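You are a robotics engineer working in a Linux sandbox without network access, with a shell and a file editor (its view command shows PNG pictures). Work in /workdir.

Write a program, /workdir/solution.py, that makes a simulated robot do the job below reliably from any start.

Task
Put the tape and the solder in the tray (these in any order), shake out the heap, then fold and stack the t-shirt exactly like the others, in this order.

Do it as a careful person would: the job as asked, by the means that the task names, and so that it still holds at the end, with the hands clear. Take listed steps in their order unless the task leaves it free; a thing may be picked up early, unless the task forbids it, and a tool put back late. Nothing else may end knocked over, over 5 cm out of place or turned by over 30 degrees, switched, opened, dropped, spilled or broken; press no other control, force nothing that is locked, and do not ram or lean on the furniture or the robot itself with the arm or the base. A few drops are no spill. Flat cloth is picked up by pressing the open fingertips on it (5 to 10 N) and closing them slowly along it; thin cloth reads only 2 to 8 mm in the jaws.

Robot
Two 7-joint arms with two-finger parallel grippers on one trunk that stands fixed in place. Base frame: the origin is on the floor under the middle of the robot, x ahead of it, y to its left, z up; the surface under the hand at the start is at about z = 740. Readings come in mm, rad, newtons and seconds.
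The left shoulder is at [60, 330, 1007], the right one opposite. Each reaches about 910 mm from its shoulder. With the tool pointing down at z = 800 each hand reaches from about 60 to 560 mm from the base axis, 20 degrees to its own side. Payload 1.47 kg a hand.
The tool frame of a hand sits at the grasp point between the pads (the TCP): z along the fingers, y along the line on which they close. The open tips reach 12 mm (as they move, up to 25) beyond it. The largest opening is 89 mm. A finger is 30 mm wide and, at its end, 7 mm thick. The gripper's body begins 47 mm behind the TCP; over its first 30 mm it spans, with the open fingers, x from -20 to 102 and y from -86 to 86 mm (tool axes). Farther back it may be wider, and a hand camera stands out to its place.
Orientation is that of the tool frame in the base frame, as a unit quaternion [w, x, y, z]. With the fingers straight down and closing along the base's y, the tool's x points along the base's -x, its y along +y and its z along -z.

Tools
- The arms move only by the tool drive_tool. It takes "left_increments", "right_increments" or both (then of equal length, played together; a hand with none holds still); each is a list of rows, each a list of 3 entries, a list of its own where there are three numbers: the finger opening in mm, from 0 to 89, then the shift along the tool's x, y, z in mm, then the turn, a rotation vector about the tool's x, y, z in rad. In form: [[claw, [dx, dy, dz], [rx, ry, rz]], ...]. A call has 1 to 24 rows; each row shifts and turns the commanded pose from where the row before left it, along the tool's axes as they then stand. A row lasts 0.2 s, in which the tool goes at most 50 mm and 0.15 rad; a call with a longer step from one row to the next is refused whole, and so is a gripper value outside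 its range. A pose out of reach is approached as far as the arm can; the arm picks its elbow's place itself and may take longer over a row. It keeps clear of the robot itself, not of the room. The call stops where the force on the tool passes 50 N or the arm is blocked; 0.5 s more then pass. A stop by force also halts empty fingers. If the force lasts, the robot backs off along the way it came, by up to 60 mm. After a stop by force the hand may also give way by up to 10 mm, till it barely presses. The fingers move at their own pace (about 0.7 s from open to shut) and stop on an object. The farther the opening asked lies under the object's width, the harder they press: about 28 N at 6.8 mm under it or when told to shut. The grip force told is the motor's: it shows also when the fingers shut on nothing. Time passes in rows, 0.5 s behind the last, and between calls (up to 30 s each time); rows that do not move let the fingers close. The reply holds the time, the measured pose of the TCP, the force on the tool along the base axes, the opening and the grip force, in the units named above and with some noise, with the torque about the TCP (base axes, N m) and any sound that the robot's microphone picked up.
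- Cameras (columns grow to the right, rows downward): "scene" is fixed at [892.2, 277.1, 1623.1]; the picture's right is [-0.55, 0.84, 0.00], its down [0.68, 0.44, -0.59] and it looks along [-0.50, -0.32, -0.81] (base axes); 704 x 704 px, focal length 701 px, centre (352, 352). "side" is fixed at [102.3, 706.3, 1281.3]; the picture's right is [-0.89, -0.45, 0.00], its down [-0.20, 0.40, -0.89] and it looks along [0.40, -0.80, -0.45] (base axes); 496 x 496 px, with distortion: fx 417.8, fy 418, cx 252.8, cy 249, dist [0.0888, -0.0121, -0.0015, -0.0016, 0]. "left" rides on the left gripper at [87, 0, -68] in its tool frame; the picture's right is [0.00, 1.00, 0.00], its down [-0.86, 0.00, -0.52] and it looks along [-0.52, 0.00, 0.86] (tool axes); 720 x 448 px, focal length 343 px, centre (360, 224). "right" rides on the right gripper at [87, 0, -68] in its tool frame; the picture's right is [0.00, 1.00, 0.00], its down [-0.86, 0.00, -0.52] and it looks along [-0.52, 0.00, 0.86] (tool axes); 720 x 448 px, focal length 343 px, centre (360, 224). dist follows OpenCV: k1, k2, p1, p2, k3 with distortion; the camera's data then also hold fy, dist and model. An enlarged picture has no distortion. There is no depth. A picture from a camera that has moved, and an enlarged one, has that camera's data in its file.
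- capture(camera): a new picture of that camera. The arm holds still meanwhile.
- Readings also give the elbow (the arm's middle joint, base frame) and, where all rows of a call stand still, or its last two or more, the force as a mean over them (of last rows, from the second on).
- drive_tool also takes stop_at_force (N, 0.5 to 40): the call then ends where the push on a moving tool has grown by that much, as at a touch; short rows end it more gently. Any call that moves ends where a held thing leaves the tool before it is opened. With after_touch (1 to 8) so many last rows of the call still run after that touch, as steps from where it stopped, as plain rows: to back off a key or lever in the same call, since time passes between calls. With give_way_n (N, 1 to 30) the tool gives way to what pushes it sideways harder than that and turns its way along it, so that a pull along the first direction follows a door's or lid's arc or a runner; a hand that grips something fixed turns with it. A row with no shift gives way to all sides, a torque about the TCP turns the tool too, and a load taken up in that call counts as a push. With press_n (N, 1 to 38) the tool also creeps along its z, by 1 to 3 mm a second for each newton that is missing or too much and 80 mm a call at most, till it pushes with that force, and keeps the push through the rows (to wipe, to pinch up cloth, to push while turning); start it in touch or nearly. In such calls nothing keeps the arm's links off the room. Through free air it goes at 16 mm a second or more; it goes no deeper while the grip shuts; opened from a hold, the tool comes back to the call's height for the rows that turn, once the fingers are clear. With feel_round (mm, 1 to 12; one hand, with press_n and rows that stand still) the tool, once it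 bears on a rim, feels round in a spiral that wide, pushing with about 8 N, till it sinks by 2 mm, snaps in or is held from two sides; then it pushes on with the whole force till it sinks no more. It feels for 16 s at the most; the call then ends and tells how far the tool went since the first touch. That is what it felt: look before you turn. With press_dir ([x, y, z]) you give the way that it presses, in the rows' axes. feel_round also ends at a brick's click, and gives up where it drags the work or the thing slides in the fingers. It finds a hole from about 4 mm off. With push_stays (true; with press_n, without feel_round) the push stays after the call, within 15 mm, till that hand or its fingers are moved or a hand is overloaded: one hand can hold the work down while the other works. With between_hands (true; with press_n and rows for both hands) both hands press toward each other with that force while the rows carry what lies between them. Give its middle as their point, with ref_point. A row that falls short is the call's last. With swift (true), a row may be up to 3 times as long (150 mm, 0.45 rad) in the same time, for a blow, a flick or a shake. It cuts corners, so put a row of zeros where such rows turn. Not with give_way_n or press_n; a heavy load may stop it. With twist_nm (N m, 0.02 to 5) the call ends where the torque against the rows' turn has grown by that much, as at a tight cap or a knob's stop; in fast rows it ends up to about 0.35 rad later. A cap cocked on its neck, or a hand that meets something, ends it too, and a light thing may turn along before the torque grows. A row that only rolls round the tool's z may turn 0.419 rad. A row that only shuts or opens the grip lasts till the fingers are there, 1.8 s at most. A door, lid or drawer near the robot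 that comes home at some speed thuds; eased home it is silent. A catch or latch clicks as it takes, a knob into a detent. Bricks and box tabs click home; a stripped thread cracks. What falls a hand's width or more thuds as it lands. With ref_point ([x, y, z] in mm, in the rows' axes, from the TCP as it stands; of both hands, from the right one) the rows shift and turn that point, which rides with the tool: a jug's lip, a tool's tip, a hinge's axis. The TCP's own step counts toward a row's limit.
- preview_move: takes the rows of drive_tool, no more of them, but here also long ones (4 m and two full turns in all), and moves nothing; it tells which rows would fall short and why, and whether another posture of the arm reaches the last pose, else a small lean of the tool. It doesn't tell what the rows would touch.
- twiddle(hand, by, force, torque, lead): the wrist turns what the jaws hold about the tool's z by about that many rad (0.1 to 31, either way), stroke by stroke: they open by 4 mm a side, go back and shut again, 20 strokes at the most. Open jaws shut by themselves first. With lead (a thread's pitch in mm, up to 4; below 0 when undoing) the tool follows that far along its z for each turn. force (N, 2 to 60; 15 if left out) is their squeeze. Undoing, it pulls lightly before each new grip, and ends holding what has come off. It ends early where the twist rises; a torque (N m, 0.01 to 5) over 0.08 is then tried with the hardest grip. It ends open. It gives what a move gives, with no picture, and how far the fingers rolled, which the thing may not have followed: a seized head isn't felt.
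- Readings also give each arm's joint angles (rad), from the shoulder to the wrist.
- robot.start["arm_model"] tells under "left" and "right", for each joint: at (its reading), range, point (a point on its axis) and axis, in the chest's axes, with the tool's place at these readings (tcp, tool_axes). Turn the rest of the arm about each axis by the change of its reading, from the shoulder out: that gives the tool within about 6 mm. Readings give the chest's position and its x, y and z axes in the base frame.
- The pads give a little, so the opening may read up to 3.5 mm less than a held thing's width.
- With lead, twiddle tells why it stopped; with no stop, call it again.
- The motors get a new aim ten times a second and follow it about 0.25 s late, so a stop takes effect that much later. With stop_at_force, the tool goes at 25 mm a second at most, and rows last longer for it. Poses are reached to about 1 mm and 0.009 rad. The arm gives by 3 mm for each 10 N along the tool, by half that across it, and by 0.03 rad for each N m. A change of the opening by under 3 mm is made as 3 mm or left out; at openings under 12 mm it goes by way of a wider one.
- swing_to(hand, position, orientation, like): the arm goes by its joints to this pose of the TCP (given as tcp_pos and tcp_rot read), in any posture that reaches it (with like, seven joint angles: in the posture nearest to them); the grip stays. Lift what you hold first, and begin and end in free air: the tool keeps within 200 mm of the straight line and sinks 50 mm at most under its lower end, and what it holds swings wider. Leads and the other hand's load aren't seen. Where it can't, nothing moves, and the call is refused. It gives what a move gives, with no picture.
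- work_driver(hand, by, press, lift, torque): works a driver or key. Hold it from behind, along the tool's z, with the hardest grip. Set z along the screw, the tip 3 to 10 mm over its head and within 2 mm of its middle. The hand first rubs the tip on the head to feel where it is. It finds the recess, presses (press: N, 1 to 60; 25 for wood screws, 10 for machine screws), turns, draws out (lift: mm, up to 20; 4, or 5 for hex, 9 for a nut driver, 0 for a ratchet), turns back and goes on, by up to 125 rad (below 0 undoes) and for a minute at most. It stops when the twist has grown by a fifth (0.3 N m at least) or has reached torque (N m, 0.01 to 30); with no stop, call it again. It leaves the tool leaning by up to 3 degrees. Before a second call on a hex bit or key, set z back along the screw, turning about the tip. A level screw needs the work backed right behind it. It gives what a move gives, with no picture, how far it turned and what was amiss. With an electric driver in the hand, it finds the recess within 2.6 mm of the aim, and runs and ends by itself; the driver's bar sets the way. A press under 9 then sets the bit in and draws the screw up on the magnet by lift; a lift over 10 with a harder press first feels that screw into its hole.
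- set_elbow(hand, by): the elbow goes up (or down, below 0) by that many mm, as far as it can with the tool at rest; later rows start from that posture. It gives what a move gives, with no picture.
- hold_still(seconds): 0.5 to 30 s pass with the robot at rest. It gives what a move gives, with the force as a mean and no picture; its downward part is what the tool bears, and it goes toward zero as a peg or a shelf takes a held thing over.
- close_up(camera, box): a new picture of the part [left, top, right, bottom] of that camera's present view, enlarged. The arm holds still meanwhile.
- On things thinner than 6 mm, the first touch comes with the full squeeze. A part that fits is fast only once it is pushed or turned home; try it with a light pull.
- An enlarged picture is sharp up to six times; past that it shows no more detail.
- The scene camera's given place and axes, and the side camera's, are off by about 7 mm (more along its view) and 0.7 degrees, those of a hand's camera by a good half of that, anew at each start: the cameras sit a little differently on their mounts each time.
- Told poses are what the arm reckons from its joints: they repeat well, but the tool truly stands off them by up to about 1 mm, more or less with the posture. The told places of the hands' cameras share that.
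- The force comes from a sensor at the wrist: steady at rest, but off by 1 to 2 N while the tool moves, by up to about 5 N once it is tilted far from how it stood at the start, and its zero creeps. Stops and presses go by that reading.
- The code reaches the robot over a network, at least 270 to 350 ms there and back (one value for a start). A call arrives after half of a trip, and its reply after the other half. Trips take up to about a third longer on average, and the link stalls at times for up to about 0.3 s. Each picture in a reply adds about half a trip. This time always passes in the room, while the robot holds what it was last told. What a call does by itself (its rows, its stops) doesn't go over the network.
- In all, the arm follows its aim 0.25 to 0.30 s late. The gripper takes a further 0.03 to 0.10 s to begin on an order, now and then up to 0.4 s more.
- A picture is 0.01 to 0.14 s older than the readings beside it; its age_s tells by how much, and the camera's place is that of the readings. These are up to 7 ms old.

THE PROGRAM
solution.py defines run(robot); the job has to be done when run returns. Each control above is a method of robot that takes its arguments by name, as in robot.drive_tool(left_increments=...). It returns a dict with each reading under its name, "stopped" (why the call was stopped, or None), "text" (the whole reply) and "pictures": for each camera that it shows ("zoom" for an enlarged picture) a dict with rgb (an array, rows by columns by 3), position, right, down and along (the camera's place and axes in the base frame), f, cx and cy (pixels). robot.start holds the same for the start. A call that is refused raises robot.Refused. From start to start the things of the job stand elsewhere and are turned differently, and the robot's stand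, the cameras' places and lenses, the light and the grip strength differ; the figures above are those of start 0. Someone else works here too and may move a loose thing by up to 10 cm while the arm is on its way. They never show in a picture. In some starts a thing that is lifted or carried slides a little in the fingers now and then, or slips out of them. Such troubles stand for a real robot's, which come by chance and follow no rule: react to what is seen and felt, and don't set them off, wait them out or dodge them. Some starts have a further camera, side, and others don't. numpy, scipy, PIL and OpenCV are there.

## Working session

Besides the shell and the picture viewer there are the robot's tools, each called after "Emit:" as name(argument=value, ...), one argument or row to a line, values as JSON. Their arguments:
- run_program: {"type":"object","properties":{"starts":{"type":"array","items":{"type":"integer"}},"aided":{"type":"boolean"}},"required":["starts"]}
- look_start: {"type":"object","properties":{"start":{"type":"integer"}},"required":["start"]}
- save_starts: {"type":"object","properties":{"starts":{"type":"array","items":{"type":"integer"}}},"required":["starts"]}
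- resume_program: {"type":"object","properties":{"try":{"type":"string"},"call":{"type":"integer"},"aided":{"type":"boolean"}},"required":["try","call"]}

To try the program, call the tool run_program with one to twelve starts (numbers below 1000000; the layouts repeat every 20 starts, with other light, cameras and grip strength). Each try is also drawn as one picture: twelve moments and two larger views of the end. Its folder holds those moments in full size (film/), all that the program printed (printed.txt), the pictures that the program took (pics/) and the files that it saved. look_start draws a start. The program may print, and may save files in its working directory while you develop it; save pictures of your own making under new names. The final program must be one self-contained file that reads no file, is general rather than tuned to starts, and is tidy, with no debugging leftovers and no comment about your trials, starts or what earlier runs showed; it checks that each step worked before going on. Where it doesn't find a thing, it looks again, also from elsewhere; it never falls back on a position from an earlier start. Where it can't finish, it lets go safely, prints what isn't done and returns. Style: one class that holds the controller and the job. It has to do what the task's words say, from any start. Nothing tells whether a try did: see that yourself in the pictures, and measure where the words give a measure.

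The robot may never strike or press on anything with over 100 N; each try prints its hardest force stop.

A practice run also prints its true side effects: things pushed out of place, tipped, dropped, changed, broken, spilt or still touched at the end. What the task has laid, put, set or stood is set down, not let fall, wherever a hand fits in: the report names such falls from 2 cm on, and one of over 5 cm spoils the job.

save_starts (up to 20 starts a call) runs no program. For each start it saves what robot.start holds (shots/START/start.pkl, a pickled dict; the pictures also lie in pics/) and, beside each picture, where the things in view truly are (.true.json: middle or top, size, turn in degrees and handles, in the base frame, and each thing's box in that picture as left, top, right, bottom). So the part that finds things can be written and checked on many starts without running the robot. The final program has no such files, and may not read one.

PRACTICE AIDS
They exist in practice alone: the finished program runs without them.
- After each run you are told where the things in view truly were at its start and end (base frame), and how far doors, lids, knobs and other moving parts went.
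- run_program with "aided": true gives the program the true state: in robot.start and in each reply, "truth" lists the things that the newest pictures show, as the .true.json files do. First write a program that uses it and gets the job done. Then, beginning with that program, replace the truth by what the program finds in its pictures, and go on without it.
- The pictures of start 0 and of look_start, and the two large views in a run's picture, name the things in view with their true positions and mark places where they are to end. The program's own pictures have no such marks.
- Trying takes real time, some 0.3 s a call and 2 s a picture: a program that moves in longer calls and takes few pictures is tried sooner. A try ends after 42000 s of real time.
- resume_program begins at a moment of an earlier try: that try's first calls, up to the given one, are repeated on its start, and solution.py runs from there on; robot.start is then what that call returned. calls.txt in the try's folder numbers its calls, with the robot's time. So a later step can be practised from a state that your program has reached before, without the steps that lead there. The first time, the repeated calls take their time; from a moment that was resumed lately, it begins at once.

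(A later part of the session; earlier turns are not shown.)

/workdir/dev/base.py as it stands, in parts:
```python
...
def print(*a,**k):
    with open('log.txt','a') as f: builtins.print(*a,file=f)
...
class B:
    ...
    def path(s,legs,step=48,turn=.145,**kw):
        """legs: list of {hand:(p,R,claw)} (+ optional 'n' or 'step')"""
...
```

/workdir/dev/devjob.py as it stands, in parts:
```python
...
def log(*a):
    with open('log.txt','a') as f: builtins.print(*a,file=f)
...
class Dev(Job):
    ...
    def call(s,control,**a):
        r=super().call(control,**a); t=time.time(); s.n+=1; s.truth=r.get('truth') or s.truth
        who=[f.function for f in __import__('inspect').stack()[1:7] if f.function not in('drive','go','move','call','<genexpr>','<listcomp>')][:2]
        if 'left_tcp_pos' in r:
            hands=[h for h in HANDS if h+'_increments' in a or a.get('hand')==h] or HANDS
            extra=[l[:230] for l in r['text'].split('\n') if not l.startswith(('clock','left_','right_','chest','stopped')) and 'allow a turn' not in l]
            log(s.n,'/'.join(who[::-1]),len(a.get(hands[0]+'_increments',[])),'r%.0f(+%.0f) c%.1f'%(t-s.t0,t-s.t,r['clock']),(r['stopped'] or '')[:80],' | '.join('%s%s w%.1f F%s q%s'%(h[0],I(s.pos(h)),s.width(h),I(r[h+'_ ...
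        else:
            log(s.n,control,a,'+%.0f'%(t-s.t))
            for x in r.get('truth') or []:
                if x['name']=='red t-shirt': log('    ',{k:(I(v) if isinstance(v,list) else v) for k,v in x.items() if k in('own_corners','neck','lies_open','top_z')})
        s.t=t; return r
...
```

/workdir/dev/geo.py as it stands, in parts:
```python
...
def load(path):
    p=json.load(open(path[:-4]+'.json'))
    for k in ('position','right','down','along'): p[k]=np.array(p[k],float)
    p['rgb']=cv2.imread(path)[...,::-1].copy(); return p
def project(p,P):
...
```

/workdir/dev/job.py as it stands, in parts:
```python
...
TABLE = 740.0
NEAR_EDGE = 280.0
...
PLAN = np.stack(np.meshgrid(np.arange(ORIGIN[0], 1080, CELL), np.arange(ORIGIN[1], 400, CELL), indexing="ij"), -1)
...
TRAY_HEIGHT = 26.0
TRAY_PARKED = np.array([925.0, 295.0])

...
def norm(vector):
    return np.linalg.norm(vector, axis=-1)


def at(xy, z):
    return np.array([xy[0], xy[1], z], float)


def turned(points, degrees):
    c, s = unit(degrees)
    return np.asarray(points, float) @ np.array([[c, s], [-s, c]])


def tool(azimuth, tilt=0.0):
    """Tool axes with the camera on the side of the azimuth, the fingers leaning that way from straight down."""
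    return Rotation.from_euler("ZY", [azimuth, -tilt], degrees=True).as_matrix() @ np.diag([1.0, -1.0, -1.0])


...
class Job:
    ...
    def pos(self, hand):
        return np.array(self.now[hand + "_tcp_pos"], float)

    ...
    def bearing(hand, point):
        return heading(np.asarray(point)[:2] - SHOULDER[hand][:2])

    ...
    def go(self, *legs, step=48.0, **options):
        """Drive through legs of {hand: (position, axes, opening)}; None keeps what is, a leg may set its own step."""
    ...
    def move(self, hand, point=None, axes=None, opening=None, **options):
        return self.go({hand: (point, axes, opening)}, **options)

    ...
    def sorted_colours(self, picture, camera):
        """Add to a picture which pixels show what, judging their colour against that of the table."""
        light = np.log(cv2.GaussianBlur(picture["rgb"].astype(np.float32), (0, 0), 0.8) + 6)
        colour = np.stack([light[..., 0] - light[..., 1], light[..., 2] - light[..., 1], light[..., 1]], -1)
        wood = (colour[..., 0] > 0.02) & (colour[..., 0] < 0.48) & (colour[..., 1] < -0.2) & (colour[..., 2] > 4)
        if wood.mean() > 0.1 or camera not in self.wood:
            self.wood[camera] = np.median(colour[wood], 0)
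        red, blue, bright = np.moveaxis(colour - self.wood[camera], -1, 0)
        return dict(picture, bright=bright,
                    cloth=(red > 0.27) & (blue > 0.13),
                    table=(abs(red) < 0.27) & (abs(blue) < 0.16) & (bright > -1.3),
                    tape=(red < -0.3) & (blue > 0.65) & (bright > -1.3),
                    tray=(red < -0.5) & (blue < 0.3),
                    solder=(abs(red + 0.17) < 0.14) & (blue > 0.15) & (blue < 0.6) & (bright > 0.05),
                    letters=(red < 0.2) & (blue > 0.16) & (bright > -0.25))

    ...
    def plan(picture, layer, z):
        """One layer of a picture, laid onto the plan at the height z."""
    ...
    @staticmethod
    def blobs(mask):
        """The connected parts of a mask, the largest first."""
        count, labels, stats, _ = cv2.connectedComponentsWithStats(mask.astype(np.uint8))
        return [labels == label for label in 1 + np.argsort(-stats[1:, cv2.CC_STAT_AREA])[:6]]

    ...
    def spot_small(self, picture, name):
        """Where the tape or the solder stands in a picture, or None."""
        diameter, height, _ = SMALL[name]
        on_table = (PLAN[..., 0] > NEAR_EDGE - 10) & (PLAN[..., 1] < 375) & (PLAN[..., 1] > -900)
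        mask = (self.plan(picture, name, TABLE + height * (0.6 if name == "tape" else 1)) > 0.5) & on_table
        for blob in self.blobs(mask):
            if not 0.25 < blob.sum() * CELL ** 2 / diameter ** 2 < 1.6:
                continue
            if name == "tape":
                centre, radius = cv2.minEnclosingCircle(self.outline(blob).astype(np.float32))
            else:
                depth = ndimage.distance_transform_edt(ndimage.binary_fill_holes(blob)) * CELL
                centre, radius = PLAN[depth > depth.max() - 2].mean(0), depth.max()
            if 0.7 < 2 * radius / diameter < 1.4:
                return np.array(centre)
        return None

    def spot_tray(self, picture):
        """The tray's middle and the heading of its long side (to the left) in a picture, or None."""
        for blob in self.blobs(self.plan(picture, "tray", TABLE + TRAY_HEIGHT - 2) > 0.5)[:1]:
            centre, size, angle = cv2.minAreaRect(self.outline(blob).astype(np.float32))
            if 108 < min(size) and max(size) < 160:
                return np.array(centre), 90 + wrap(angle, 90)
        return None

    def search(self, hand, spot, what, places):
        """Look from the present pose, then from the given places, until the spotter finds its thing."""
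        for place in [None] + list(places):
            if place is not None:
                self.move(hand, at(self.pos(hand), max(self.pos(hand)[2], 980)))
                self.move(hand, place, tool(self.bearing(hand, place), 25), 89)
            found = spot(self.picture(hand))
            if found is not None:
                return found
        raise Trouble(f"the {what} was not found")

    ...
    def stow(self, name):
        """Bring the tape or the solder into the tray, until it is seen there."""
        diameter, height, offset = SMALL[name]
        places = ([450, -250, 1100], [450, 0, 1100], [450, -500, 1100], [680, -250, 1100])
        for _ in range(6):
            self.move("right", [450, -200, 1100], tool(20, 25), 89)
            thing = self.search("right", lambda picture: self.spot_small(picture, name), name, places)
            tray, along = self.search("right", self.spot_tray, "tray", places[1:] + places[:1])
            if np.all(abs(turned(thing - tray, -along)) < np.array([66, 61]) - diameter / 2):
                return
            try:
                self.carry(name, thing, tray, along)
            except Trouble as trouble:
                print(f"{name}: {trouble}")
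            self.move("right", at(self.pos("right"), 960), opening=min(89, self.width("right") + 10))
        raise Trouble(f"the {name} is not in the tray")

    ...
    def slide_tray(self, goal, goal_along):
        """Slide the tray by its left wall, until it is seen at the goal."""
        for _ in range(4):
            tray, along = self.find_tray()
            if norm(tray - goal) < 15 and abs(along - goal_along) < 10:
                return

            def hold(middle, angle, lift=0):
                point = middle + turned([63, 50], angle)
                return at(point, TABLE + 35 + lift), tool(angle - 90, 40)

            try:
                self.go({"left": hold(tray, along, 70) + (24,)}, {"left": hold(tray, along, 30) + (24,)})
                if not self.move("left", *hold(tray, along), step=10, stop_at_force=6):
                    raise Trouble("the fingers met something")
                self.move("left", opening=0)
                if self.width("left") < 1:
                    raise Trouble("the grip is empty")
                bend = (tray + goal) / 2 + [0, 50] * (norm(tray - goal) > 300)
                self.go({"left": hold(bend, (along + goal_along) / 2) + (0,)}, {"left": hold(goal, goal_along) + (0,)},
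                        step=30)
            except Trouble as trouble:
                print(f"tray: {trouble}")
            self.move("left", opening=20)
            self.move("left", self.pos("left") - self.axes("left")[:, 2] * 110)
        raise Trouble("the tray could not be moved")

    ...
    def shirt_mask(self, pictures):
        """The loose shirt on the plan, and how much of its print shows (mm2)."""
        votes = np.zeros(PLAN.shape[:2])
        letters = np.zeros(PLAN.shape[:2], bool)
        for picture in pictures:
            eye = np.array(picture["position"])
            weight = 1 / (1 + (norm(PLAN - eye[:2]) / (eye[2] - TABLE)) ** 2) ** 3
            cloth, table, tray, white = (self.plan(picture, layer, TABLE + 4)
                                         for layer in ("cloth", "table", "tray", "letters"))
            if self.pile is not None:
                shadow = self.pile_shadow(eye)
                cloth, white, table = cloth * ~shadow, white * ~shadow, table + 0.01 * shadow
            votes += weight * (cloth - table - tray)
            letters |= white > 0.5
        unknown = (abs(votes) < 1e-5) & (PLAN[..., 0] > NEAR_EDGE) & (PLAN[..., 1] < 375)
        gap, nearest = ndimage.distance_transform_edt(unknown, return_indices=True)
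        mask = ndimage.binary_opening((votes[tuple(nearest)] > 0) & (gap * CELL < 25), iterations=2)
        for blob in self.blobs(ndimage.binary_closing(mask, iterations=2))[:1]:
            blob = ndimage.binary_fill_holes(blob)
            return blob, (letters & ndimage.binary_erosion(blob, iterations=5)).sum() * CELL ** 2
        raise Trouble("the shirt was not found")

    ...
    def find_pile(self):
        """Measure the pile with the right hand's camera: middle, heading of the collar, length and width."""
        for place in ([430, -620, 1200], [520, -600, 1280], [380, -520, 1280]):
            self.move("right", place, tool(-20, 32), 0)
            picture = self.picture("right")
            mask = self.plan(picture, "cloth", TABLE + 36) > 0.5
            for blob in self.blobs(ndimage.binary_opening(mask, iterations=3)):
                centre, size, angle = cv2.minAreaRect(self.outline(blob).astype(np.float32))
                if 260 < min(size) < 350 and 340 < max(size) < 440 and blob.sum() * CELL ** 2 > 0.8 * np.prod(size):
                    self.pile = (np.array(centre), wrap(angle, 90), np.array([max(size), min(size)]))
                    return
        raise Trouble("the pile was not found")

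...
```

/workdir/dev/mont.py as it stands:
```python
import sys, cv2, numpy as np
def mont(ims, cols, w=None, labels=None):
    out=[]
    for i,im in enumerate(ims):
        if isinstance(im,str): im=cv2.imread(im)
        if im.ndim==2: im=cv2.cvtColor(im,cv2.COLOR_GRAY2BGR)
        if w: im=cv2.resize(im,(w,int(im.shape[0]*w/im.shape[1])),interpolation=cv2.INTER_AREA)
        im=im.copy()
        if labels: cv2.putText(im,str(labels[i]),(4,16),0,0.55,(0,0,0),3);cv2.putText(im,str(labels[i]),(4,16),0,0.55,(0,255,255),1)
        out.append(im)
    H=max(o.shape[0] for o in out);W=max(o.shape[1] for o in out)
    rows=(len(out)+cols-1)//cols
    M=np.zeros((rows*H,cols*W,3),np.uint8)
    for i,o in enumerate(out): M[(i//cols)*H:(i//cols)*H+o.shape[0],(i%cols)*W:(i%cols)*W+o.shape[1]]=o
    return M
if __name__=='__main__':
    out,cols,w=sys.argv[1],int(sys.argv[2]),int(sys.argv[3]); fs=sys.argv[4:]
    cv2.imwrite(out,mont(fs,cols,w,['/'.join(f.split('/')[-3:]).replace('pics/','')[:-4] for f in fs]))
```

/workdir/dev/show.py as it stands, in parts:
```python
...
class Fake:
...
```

View /workdir/view/a.png

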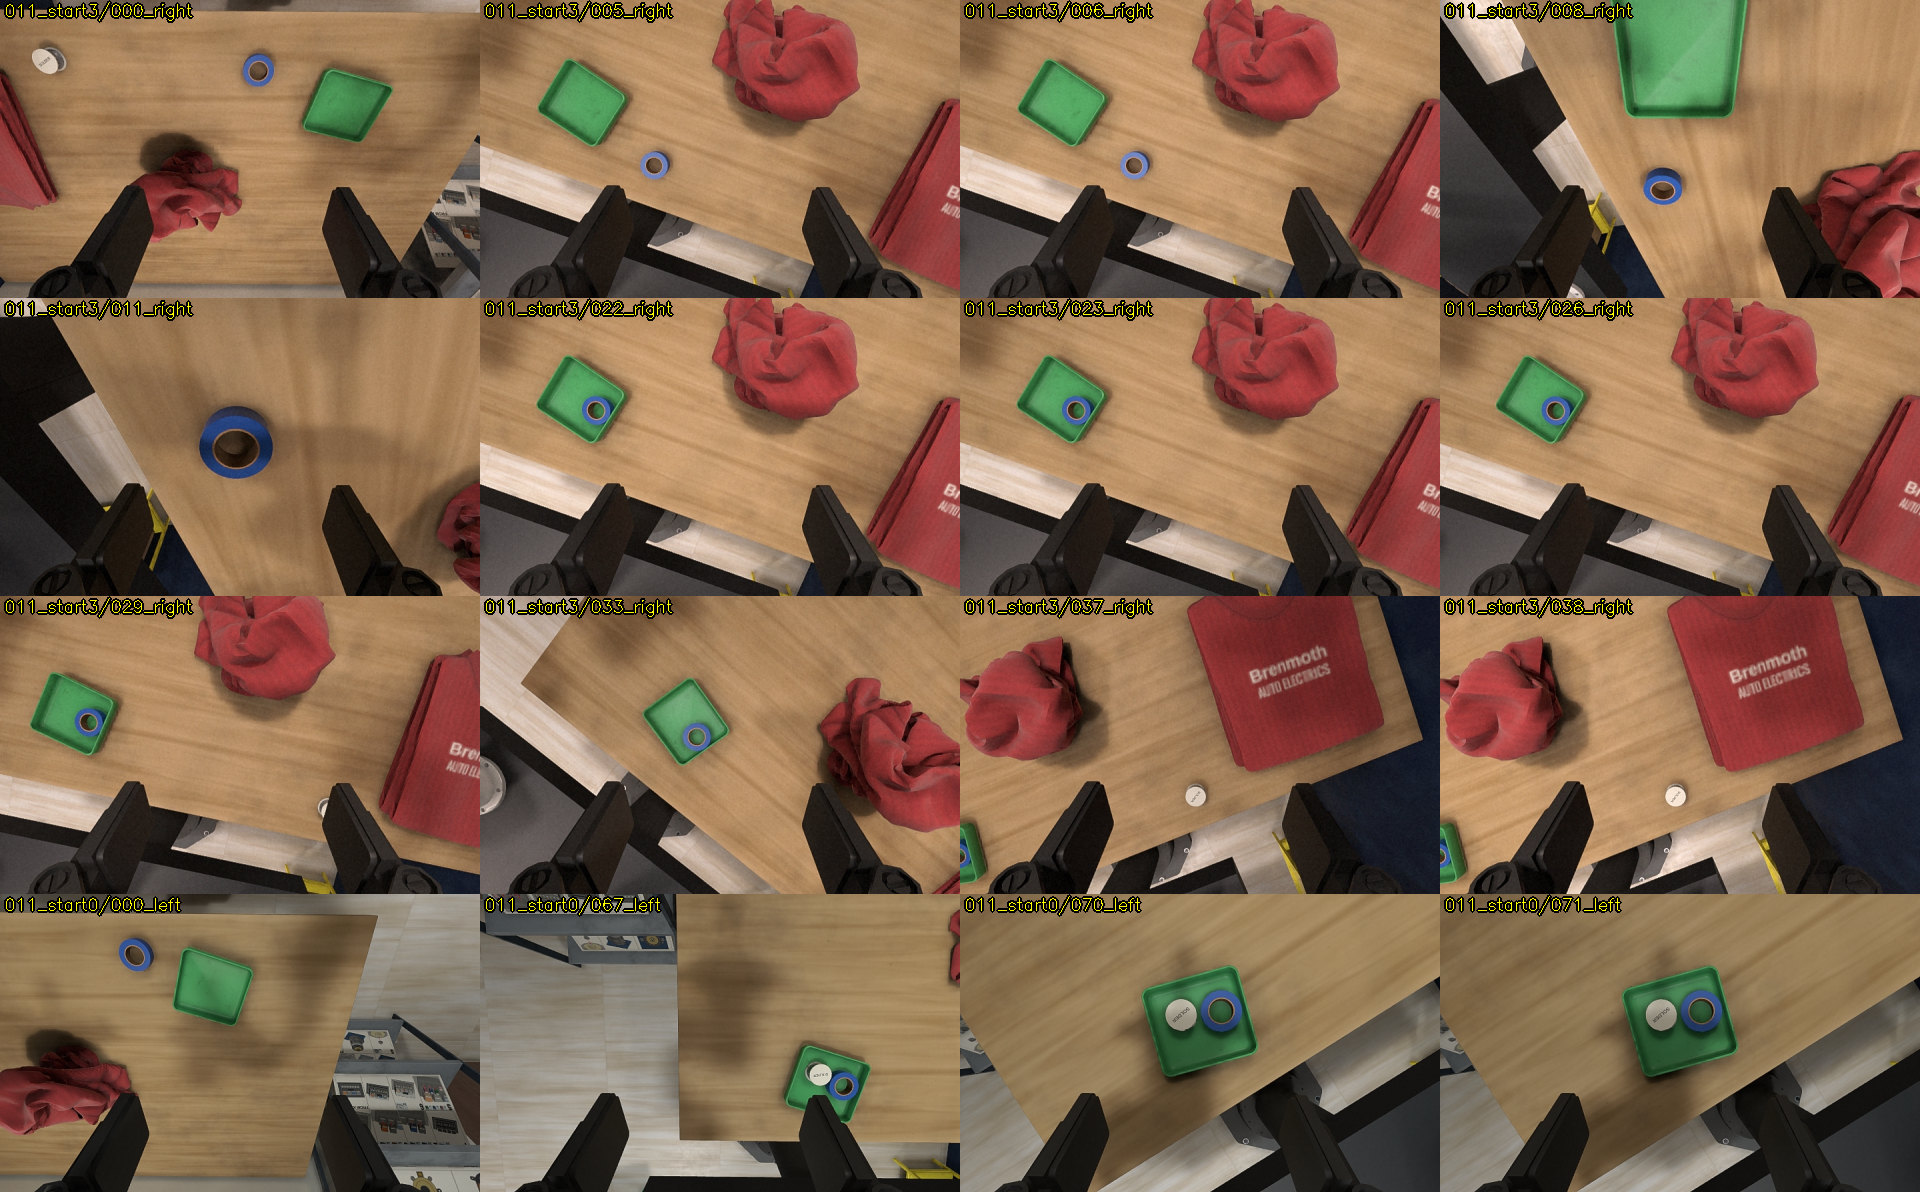

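```bash
cd /workdir; python3 - <<'E'
import sys; sys.path.insert(0,'dev')
from show import *
fs=sorted(glob.glob('runs/011_start3/pics/*_right.png'))
j=Job(Fake()); ims=[]
for f in fs[11:14]:
    p=j.sorted_colours(load(f),'right'); print(f,j.wood,j.spot_small(p,'solder'))
    im=p['rgb'][...,::-1].copy(); ims.append(im.copy()); im[p['solder']]=(255,0,255); ims.append(im)
    u,v=__import__('geo').project(p,[368,-445,765]).astype(int); print(p['rgb'][min(v,447),u])
ims=ims[-2:]
for d in (0,4,6):
    L=open(f'runs/011_start{d}/log.txt').read()
    fs=sorted(glob.glob(f'runs/011_start{d}/pics/*_right.png')); p=j.sorted_colours(load(fs[-1]),'right'); ims.append(p['rgb'][...,::-1].copy())
cv2.imwrite('view/a.png',mont(ims,2,900,['']*9))
E
```

```text
runs/011_start3/pics/038_right.png {'right': array([ 0.24227238, -0.32708693,  5.018643  ], dtype=float32)} [ 364.         -451.42857143]
[253 232 218]
runs/011_start3/pics/042_right.png {'right': array([ 0.2435441 , -0.33700728,  4.902981  ], dtype=float32)} None
[18 12 13]
runs/011_start3/pics/044_right.png {'right': array([ 0.24606228, -0.34276366,  4.927801  ], dtype=float32)} [288.94736842 143.47368421]
[146 105  73]
```

View /workdir/view/a.png

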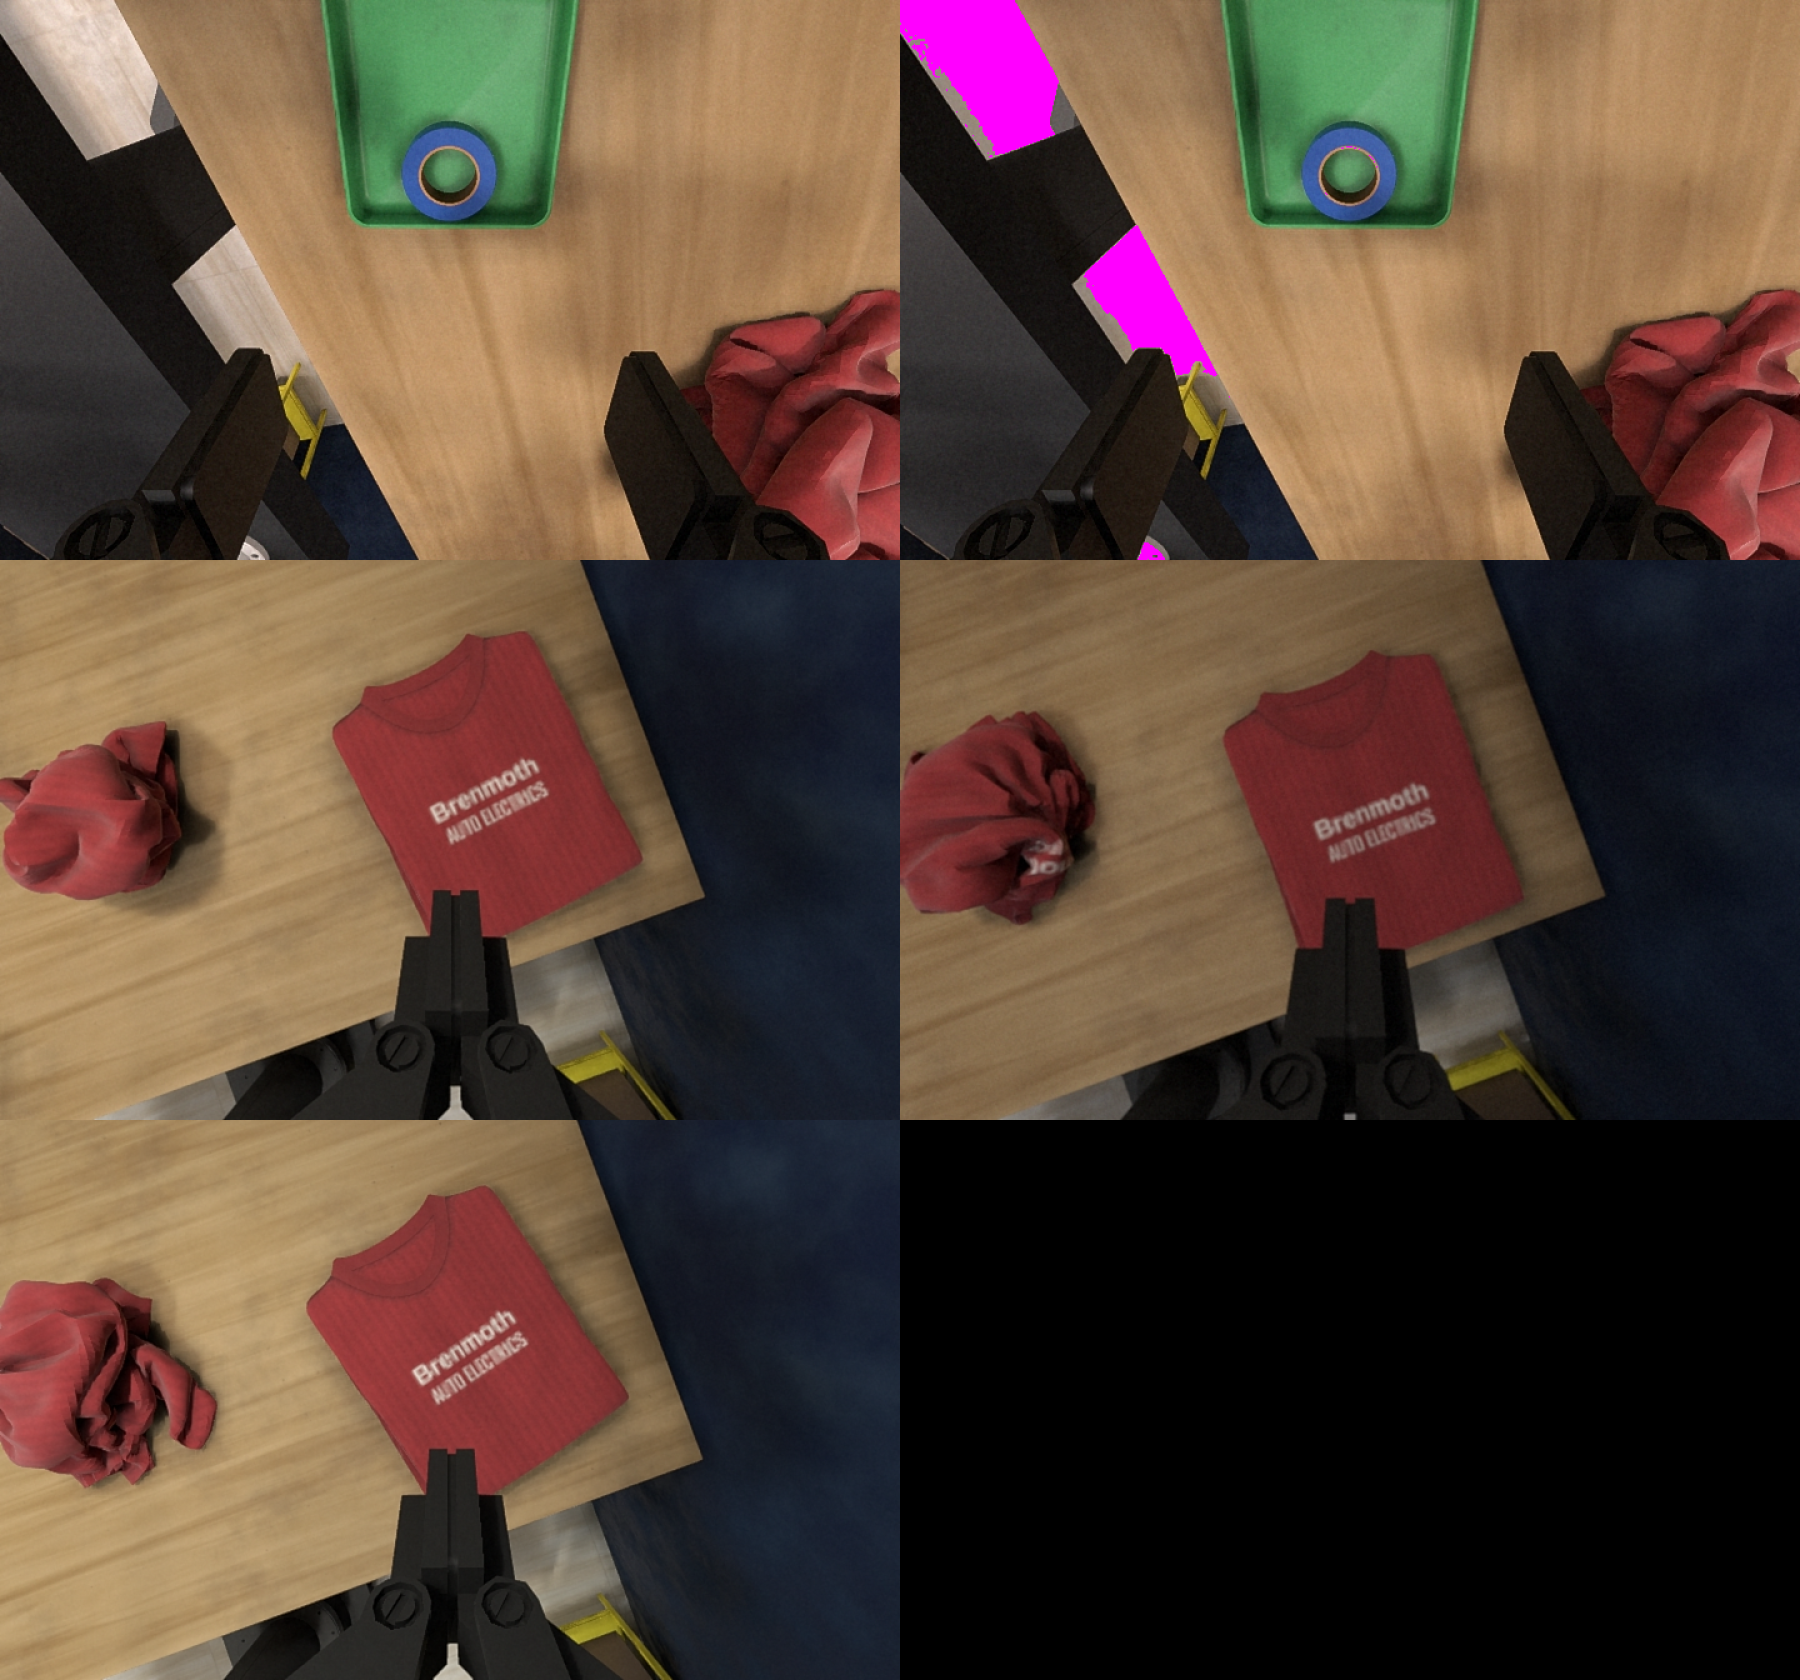

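```bash
cd /workdir; python3 - <<'E'
import sys; sys.path.insert(0,'dev')
from show import *
fs=sorted(glob.glob('runs/011_start3/pics/*_right.png'))
j=Job(Fake()); ims=[]
for f in fs[14:15]:
    p=j.sorted_colours(load(f),'right'); print(f,j.wood,j.spot_small(p,'solder'))
    im=p['rgb'][...,::-1].copy(); ims.append(im.copy()); im[p['solder']]=(255,0,255); ims.append(im)
    u,v=__import__('geo').project(p,[368,-445,765]).astype(int); print(p['rgb'][min(v,447),u])
cv2.imwrite('view/a.png',mont(ims,2,720,['']*9))
E
grep -v top_z runs/011_start3/log.txt | sed -n 36,50p | cut -c1-150
```

```text
runs/011_start3/pics/047_right.png {'right': array([ 0.24551296, -0.34012508,  4.929946  ], dtype=float32)} [ 288. -374.]
[239 218 202]
36 capture {'camera': 'right'} +1
37 stow/carry 15 r41(+2) c60.2  r[362,-453,830] w88.8 F[0,0,0] q[0.1,-0.3,-0.5,2.7,-0.2,0.7,-1.5] 
38 capture {'camera': 'right'} +1
39 stow/carry 6 r43(+1) c62.8  r[288,-373,830] w88.8 F[0,0,0] q[0.1,-0.7,-0.3,3.0,-0.3,0.8,-1.3] 
40 capture {'camera': 'right'} +0
## solder: it is no longer there
41 run/stow 3 r44(+1) c64.8  r[287,-374,960] w88.8 F[0,0,0] q[0.1,-0.9,-0.2,2.8,-0.2,1.3,-1.3] 
42 run/stow 8 r46(+1) c67.2  r[452,-199,1100] w88.8 F[0,0,0] q[0.1,-0.6,0.2,2.3,0.2,1.0,-0.2] 
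43 capture {'camera': 'right'} +1
44 stow/search 1 r47(+1) c68.7  r[451,-200,1100] w88.8 F[0,0,0] q[0.1,-0.6,0.2,2.3,0.2,1.0,-0.2] 
45 stow/search 2 r48(+1) c70.2  r[450,-251,1100] w88.8 F[0,0,0] q[-0.0,-0.6,0.2,2.4,0.2,1.0,-0.1] 
46 capture {'camera': 'right'} +0
47 stow/search 1 r49(+1) c71.8  r[450,-250,1100] w88.8 F[0,0,0] q[-0.0,-0.6,0.2,2.4,0.2,1.0,-0.1] 
48 stow/search 6 r50(+2) c74.7  r[451,-1,1101] w88.8 F[0,0,0] q[0.2,-0.2,0.4,2.0,0.2,0.9,-0.1] 
49 capture {'camera': 'right'} +1
```

View /workdir/view/a.png

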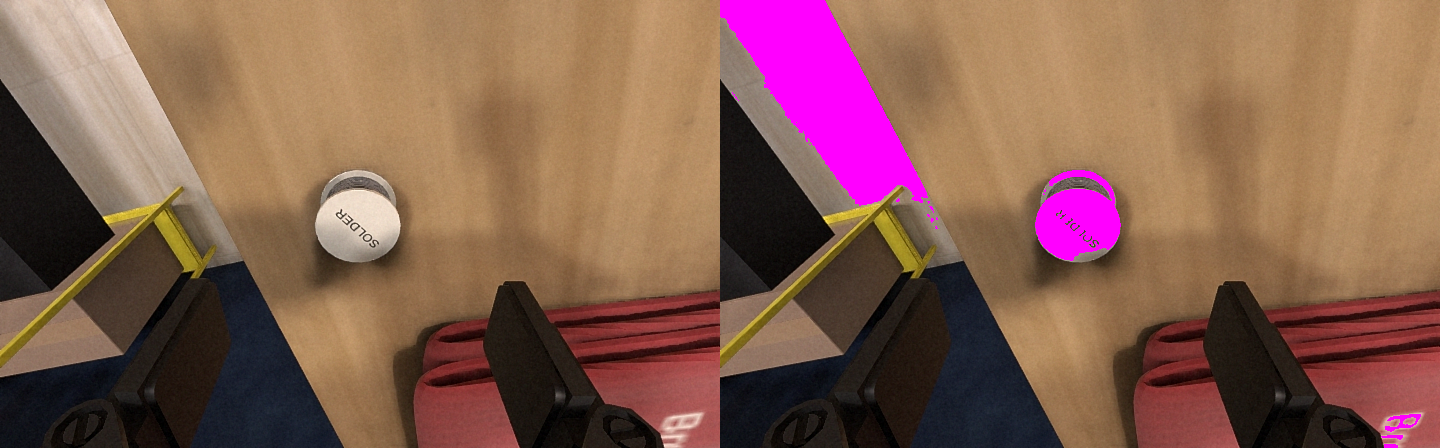

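```bash
cd /workdir; python3 - <<'E'
s=open('dev/job.py').read()
s=s.replace('''        on_table = (PLAN[..., 0] > NEAR_EDGE - 10) & (PLAN[..., 1] < 375) & (PLAN[..., 1] > -900)
        mask = (self.plan(picture, name, TABLE + height * (0.6 if name == "tape" else 1)) > 0.5) & on_table
        for blob in self.blobs(mask):
''','''        z = TABLE + height * (0.6 if name == "tape" else 1)
        ground = self.plan(picture, "table", z) + self.plan(picture, "tray", z)
        for blob in self.blobs(self.plan(picture, name, z) > 0.5, 12):
''')
s=s.replace('''            if 0.7 < 2 * radius / diameter < 1.4:
                return np.array(centre)
''','''            around = abs(norm(PLAN - centre) - diameter / 2 - 12) < 5
            if 0.7 < 2 * radius / diameter < 1.4 and ground[around].mean() > 0.5 and centre[0] > NEAR_EDGE:
                return np.array(centre)
''')
s=s.replace('def blobs(mask):','def blobs(mask, most):').replace("stats[1:, cv2.CC_STAT_AREA])[:6]]","stats[1:, cv2.CC_STAT_AREA])[:most]]")
s=s.replace("count, labels, stats, _ =","_, labels, stats, _ =")
s=s.replace('- 2) > 0.5)[:1]:','- 2) > 0.5, 1):').replace('iterations=2))[:1]:','iterations=2), 1):').replace('binary_opening(mask, iterations=3)):','binary_opening(mask, iterations=3), 3):')
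s=s.replace('(blue < 0.6) & (bright > 0.05)','(blue < 0.6) & (bright > -0.3)')
s=s.replace('turned([63, 50], angle)','turned([63, 34], angle)').replace('[0, 50] * (norm(tray - goal) > 300)','[0, 50 * (norm(tray - goal) > 300)]').replace('TRAY_PARKED = np.array([925.0, 295.0])','TRAY_PARKED = np.array([935.0, 295.0])')
s=s.replace('''            self.move("right", [450, -200, 1100], tool(20, 25), 89)
            thing =''','''            self.move("right", [400, -200, 1120], tool(10, 25), 89)
            thing =''')
s=s.replace('''                self.move(hand, at(self.pos(hand), max(self.pos(hand)[2], 980)))
                self.move(hand, place, tool(self.bearing(hand, place), 25), 89)
''','''                self.go({hand: (at(self.pos(hand), max(self.pos(hand)[2], 980)), None, None)},
                        {hand: (place, tool(self.bearing(hand, place), 25), 89)})
''')
s=s.replace('places = ([450, -250, 1100], [450, 0, 1100], [450, -500, 1100], [680, -250, 1100])','places = ([420, -450, 1100], [420, 0, 1100], [680, -250, 1100], [330, -250, 1100])')
open('dev/job.py','w').write(s)
s=open('dev/devjob.py').read()
s=s.replace("if x['name']=='red t-shirt': log(","if x['name']=='red t-shirt' and x['neck']!=getattr(s,'neck',0): s.neck=x['neck']; log(")
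open('dev/devjob.py','w').write(s)
E
```

```text
(no output)
```

Emit:
run_program(
  starts=[0,3,6,9],
  aided=true,
)

```text
start 0: the program ran to its end; ended at 124 s after 72 calls; force stops 0; side effects: odds tray was pushed out of place; picture: runs/012_start0/film.png
truly, at the start (base frame, mm): tape middle [350.0, -37.0, 749.0], turned -94.0 degrees; tray top [410.0, 95.0, 744.0], turned -107.0 degrees; solder middle [403.0, -437.0, 752.0], turned 97.0 degrees; red t-shirt middle [641.0, -240.0, 793.0], its own corners (two of the hem, then the upper outer ends) [[736.0, -268.0, 742.0], [687.0, -249.0, 741.0], [739.0, -159.0, 753.0], [719.0, -193.0, 744.0]], the middle of its top edge [617.0, -242.0, 833.0], 12% lying open; tray middle [410.0, 95.0, 753.0], turned -107.0 degrees
truly, at the end (base frame, mm): tape middle [941.0, 265.0, 753.0], turned -76.0 degrees; solder middle [946.0, 314.0, 756.0], turned 115.0 degrees; red t-shirt middle [641.0, -240.0, 793.0], its own corners (two of the hem, then the upper outer ends) [[736.0, -268.0, 742.0], [687.0, -249.0, 741.0], [739.0, -159.0, 753.0], [719.0, -193.0, 744.0]], the middle of its top edge [617.0, -242.0, 833.0], 12% lying open
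pile (array([ 517.94885254, -697.11877441]), 6.441600799560547, array([351.73297119, 278.71304321])) [([522.0, -691.0, 769.0], -83.0)]
tray (array([408.34332275,  98.06820679]), 72.18110656738281) [([410.0, 95.0, 753.0], -107.0)]
TROUBLE the tray was not found

start 3: the program ran to its end; ended at 126 s after 72 calls; force stops 0; side effects: odds tray was pushed out of place; picture: runs/012_start3/film.png
truly, at the start (base frame, mm): tape middle [376.0, -89.0, 749.0], turned -97.0 degrees; tray top [442.0, 77.0, 744.0], turned -104.0 degrees; solder middle [362.0, -452.0, 752.0], turned 119.0 degrees; red t-shirt middle [641.0, -241.0, 793.0], its own corners (two of the hem, then the upper outer ends) [[736.0, -268.0, 742.0], [687.0, -249.0, 741.0], [739.0, -159.0, 753.0], [719.0, -193.0, 744.0]], the middle of its top edge [617.0, -242.0, 833.0], 12% lying open; tray middle [442.0, 77.0, 753.0], turned -104.0 degrees
truly, at the end (base frame, mm): tape middle [936.0, 263.0, 753.0], turned -82.0 degrees; solder middle [945.0, 314.0, 756.0], turned 135.0 degrees; red t-shirt middle [641.0, -241.0, 793.0], its own corners (two of the hem, then the upper outer ends) [[736.0, -268.0, 742.0], [687.0, -249.0, 741.0], [739.0, -159.0, 753.0], [719.0, -193.0, 744.0]], the middle of its top edge [617.0, -242.0, 833.0], 12% lying open
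pile (array([ 531.23907471, -701.45440674]), -3.8568038940429688, array([351.31491089, 277.66183472])) []
tray (array([440.82354736,  78.29411316]), 75.96376037597656) [([442.0, 77.0, 753.0], -104.0)]
TROUBLE the tray was not found

start 6: the program ran to its end; ended at 132 s after 72 calls; force stops 0; side effects: odds tray was pushed out of place; picture: runs/012_start6/film.png
truly, at the start (base frame, mm): tape middle [348.0, -52.0, 749.0], turned -59.0 degrees; tray top [418.0, 139.0, 744.0], turned -67.0 degrees; solder middle [367.0, -414.0, 752.0], turned 96.0 degrees; red t-shirt middle [646.0, -219.0, 779.0], its own corners (two of the hem, then the upper outer ends) [[518.0, -214.0, 742.0], [658.0, -184.0, 741.0], [543.0, -326.0, 742.0], [561.0, -151.0, 741.0]], the middle of its top edge [781.0, -251.0, 744.0], 13% lying open; tray middle [418.0, 139.0, 753.0], turned -67.0 degrees
truly, at the end (base frame, mm): tape middle [935.0, 265.0, 753.0], turned -81.0 degrees; tray top [934.0, 290.0, 744.0], turned -90.0 degrees; solder middle [942.0, 317.0, 756.0], turned 74.0 degrees; red t-shirt middle [646.0, -219.0, 779.0], its own corners (two of the hem, then the upper outer ends) [[518.0, -214.0, 742.0], [658.0, -184.0, 741.0], [543.0, -326.0, 742.0], [561.0, -151.0, 741.0]], the middle of its top edge [781.0, -251.0, 744.0], 13% lying open
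pile (array([ 534.92443848, -670.99963379]), 13.781596183776855, array([351.46838379, 277.03329468])) [([537.0, -670.0, 769.0], -76.0)]
tray (array([418.05172729, 143.87930298]), 113.1985912322998) [([418.0, 139.0, 753.0], -67.0)]
TROUBLE the tray was not found

start 9: the program ran to its end; ended at 131 s after 72 calls; force stops 0; side effects: odds tray was pushed out of place; picture: runs/012_start9/film.png
truly, at the start (base frame, mm): tape middle [337.0, -50.0, 749.0], turned -81.0 degrees; tray top [459.0, 87.0, 744.0], turned -75.0 degrees; solder middle [388.0, -409.0, 752.0], turned 103.0 degrees; red t-shirt middle [646.0, -219.0, 779.0], its own corners (two of the hem, then the upper outer ends) [[518.0, -214.0, 742.0], [658.0, -184.0, 741.0], [543.0, -326.0, 742.0], [561.0, -151.0, 741.0]], the middle of its top edge [781.0, -251.0, 744.0], 13% lying open; tray middle [459.0, 87.0, 753.0], turned -75.0 degrees
truly, at the end (base frame, mm): tape middle [938.0, 266.0, 753.0], turned -96.0 degrees; solder middle [948.0, 315.0, 756.0], turned 87.0 degrees; red t-shirt middle [646.0, -219.0, 779.0], its own corners (two of the hem, then the upper outer ends) [[518.0, -214.0, 742.0], [658.0, -184.0, 741.0], [543.0, -326.0, 742.0], [561.0, -151.0, 741.0]], the middle of its top edge [781.0, -251.0, 744.0], 13% lying open
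pile (array([ 534., -672.]), 0.0, array([356., 280.])) [([536.0, -669.0, 769.0], -90.0)]
tray (array([456.08465576,  91.02307129]), 105.25511837005615) [([459.0, 87.0, 753.0], -75.0)]
TROUBLE the tray was not found
```

```bash
cd /workdir; grep -v capture runs/012_start3/log.txt | tail -42 | cut -c1-220
```

```text
14 stow/carry 4 r20(+2) c25.0 stopped in row 4 (right hand): the force on the tool changed by as much as was a r[434,47,769] w53.1 F[0,0,1] q[0.6,0.5,0.2,2.0,-0.2,0.7,-0.4] 
15 stow/carry 1 r21(+1) c26.3  r[434,47,769] w63.7 F[0,0,0] q[0.6,0.5,0.2,2.0,-0.2,0.7,-0.4] 
16 run/stow 4 r22(+1) c27.9  r[434,46,960] w73.3 F[0,0,0] q[0.5,0.2,0.3,1.8,-0.1,1.1,-0.5] 
17 run/stow 9 r23(+1) c30.7  r[400,-200,1120] w88.8 F[0,0,0] q[0.2,-0.7,0.1,2.4,0.0,1.1,0.2] 
20 run/stow 1 r26(+1) c32.7  r[400,-200,1120] w88.8 F[0,0,0] q[0.2,-0.7,0.1,2.4,0.0,1.1,0.2] 
23 stow/carry 9 r29(+2) c36.4  r[432,33,931] w88.8 F[0,0,0] q[0.5,0.2,0.3,1.9,-0.1,1.1,-0.5] 
25 stow/carry 15 r32(+2) c40.9  r[363,-451,827] w88.8 F[0,0,0] q[0.1,-0.3,-0.5,2.7,-0.2,0.6,-1.5] 
27 stow/carry 1 r34(+1) c42.5  r[363,-445,793] w64.0 F[0,0,0] q[0.1,-0.1,-0.5,2.8,-0.1,0.5,-1.6] 
28 stow/carry 3 r35(+1) c44.4  r[362,-444,767] w64.0 F[0,0,0] q[0.2,-0.0,-0.5,2.8,-0.0,0.4,-1.6] 
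29 stow/carry 1 r36(+2) c46.2  r[362,-444,767] w39.7 F[0,0,0] q[0.2,-0.0,-0.5,2.8,-0.0,0.4,-1.6] 
30 stow/carry 13 r40(+4) c50.5  r[455,100,803] w39.7 F[0,0,-1] q[0.8,0.6,0.0,1.7,-0.0,0.8,-0.5] 
31 stow/carry 4 r43(+2) c52.7  r[457,100,771] w39.7 F[0,0,1] q[0.8,0.6,0.0,1.7,-0.0,0.8,-0.5] 
32 stow/carry 1 r44(+1) c54.8  r[456,100,770] w48.3 F[0,0,0] q[0.8,0.6,0.0,1.7,-0.0,0.8,-0.5] 
33 run/stow 4 r45(+1) c56.4  r[455,100,960] w58.4 F[0,0,0] q[0.8,0.4,0.1,1.5,-0.0,1.2,-0.5] 
34 run/stow 9 r47(+2) c59.1  r[400,-200,1120] w88.3 F[0,0,0] q[0.5,-0.7,-0.0,2.4,-0.2,1.1,0.3] 
37 run/find_pile 9 r51(+3) c63.7  r[429,-620,1200] w0.0 F[0,0,0] q[0.3,-0.6,-0.7,2.0,-0.4,1.1,-0.0] 
## pile (array([ 531.23907471, -701.45440674]), -3.8568038940429688, array([351.31491089, 277.66183472])) []
40 run/find_tray 6 r55(+2) c66.9  l[390,110,960] w88.8 F[0,0,0] q[0.7,-0.6,-0.1,2.8,-0.1,0.4,0.1] 
## tray (array([440.82354736,  78.29411316]), 75.96376037597656) [([442.0, 77.0, 753.0], -104.0)]
43 slide_tray/find_tray 1 r58(+1) c68.9  l[392,111,960] w88.8 F[0,0,0] q[0.7,-0.6,-0.1,2.8,-0.1,0.4,0.1] 
45 run/slide_tray 4 r60(+2) c71.9  l[423,148,804] w24.0 F[0,0,0] q[0.0,0.3,0.8,2.9,0.7,-0.7,-0.3] 
46 run/slide_tray 3 r62(+2) c73.9  l[423,147,775] w24.0 F[0,0,0] q[0.0,0.5,0.7,2.8,0.7,-0.9,-0.3] 
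47 run/slide_tray 1 r64(+2) c75.4  l[423,147,775] w2.9 F[-2,1,3] q[0.0,0.5,0.7,2.8,0.7,-0.9,-0.3] 
48 run/slide_tray 19 r73(+9) c80.9  l[901,359,778] w3.2 F[0,0,-3] q[0.1,1.3,-0.2,0.9,0.3,0.3,-0.2] 
49 run/slide_tray 1 r75(+2) c82.9  l[900,359,778] w20.0 F[0,0,-1] q[0.0,1.3,-0.2,0.9,0.3,0.3,-0.2] 
50 run/slide_tray 3 r76(+1) c84.4  l[828,359,860] w20.0 F[0,0,-1] q[0.1,0.8,-0.1,1.5,0.4,0.2,-0.4] 
52 slide_tray/find_tray 3 r79(+2) c87.4  l[878,297,961] w88.8 F[0,0,0] q[0.2,0.9,-0.3,1.1,0.3,0.5,-0.2] 
54 run/survey 7 r82(+3) c91.0  l[440,130,1290] w0.0 F[0,0,0] q[0.7,-0.5,-0.0,1.8,-0.3,1.2,0.5] | r[441,-232,1291] w0.0 F[0,0,0] q[0.4,-0.6,-0.0,1.9,-0.2,1.2,0.4] 
   mask 1 area 40124 letters 0.0
57 <module>/run 2 r86(+1) c93.4  l[469,140,1401] w0.0 F[0,1,-1] q[0.7,-0.1,-0.2,1.1,-0.1,1.6,0.0] | r[470,-200,1401] w0.0 F[0,0,0] q[0.5,-0.2,-0.1,1.1,-0.0,1.6,0.0] 
58 <module>/run 3 r88(+2) c95.7  l[301,140,1399] w0.0 F[0,0,0] q[0.8,-0.4,-0.1,1.2,-0.1,1.9,0.1] | r[302,-198,1398] w0.0 F[0,0,0] q[0.5,-0.4,-0.0,1.2,-0.0,2.0,0.0] 
59 <module>/run 2 r89(+2) c97.8  l[240,140,1400] w0.0 F[0,0,0] q[0.9,-0.4,-0.0,1.1,-0.0,2.1,0.0] | r[239,-200,1401] w0.0 F[0,0,1] q[0.6,-0.4,0.0,1.1,0.0,2.2,-0.0] 
60 <module>/run 5 r91(+1) c99.6  l[399,140,1200] w0.0 F[0,0,0] q[0.7,-0.2,-0.2,1.6,-0.0,1.8,0.0] | r[399,-201,1201] w0.0 F[0,0,1] q[0.5,-0.3,-0.1,1.7,-0.0,1.8,0.0] 
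61 <module>/run 5 r93(+3) c102.4  l[599,138,1050] w0.0 F[0,0,0] q[0.6,0.4,-0.4,1.4,0.1,1.4,-0.1] | r[601,-199,1050] w0.0 F[1,0,0] q[0.4,0.3,-0.2,1.5,0.1,1.4,-0.0] 
62 <module>/run 5 r96(+3) c105.1  l[860,140,950] w0.0 F[0,0,0] q[0.4,0.9,-0.2,1.1,0.4,0.4,-0.2] | r[860,-200,950] w0.0 F[0,0,0] q[0.3,0.9,-0.2,1.1,0.2,0.5,-0.1] 
63 <module>/run 10 r98(+3) c108.1  l[471,139,1402] w0.0 F[0,0,0] q[0.7,-0.1,-0.2,1.1,-0.1,1.6,0.0] | r[467,-202,1400] w0.0 F[0,0,1] q[0.4,-0.2,-0.1,1.1,-0.0,1.6,0.0] 
64 <module>/run 4 r100(+2) c110.7  l[242,140,1399] w0.0 F[0,0,0] q[0.9,-0.4,-0.0,1.1,-0.0,2.1,0.0] | r[241,-200,1398] w0.0 F[0,0,0] q[0.6,-0.4,0.0,1.1,0.0,2.2,-0.0] 
65 <module>/run 9 r103(+3) c114.3  l[600,140,1050] w0.0 F[0,0,0] q[0.7,0.4,-0.4,1.4,0.1,1.4,-0.1] | r[600,-199,1052] w0.0 F[0,0,0] q[0.4,0.3,-0.2,1.5,0.1,1.4,-0.0] 
67 find_tray/search 5 r106(+2) c117.4  l[480,120,1079] w88.8 F[0,0,0] q[0.8,-0.4,-0.3,2.2,-0.2,0.8,0.1] 
69 find_tray/search 7 r110(+3) c121.2  l[698,250,1080] w88.8 F[0,0,0] q[0.5,0.3,-0.5,1.6,0.2,0.9,-0.1] 
71 find_tray/search 10 r114(+3) c125.3  l[482,-99,1078] w88.8 F[0,0,0] q[0.9,0.1,-0.1,1.8,0.0,0.8,-0.0] 
## TROUBLE the tray was not found
```

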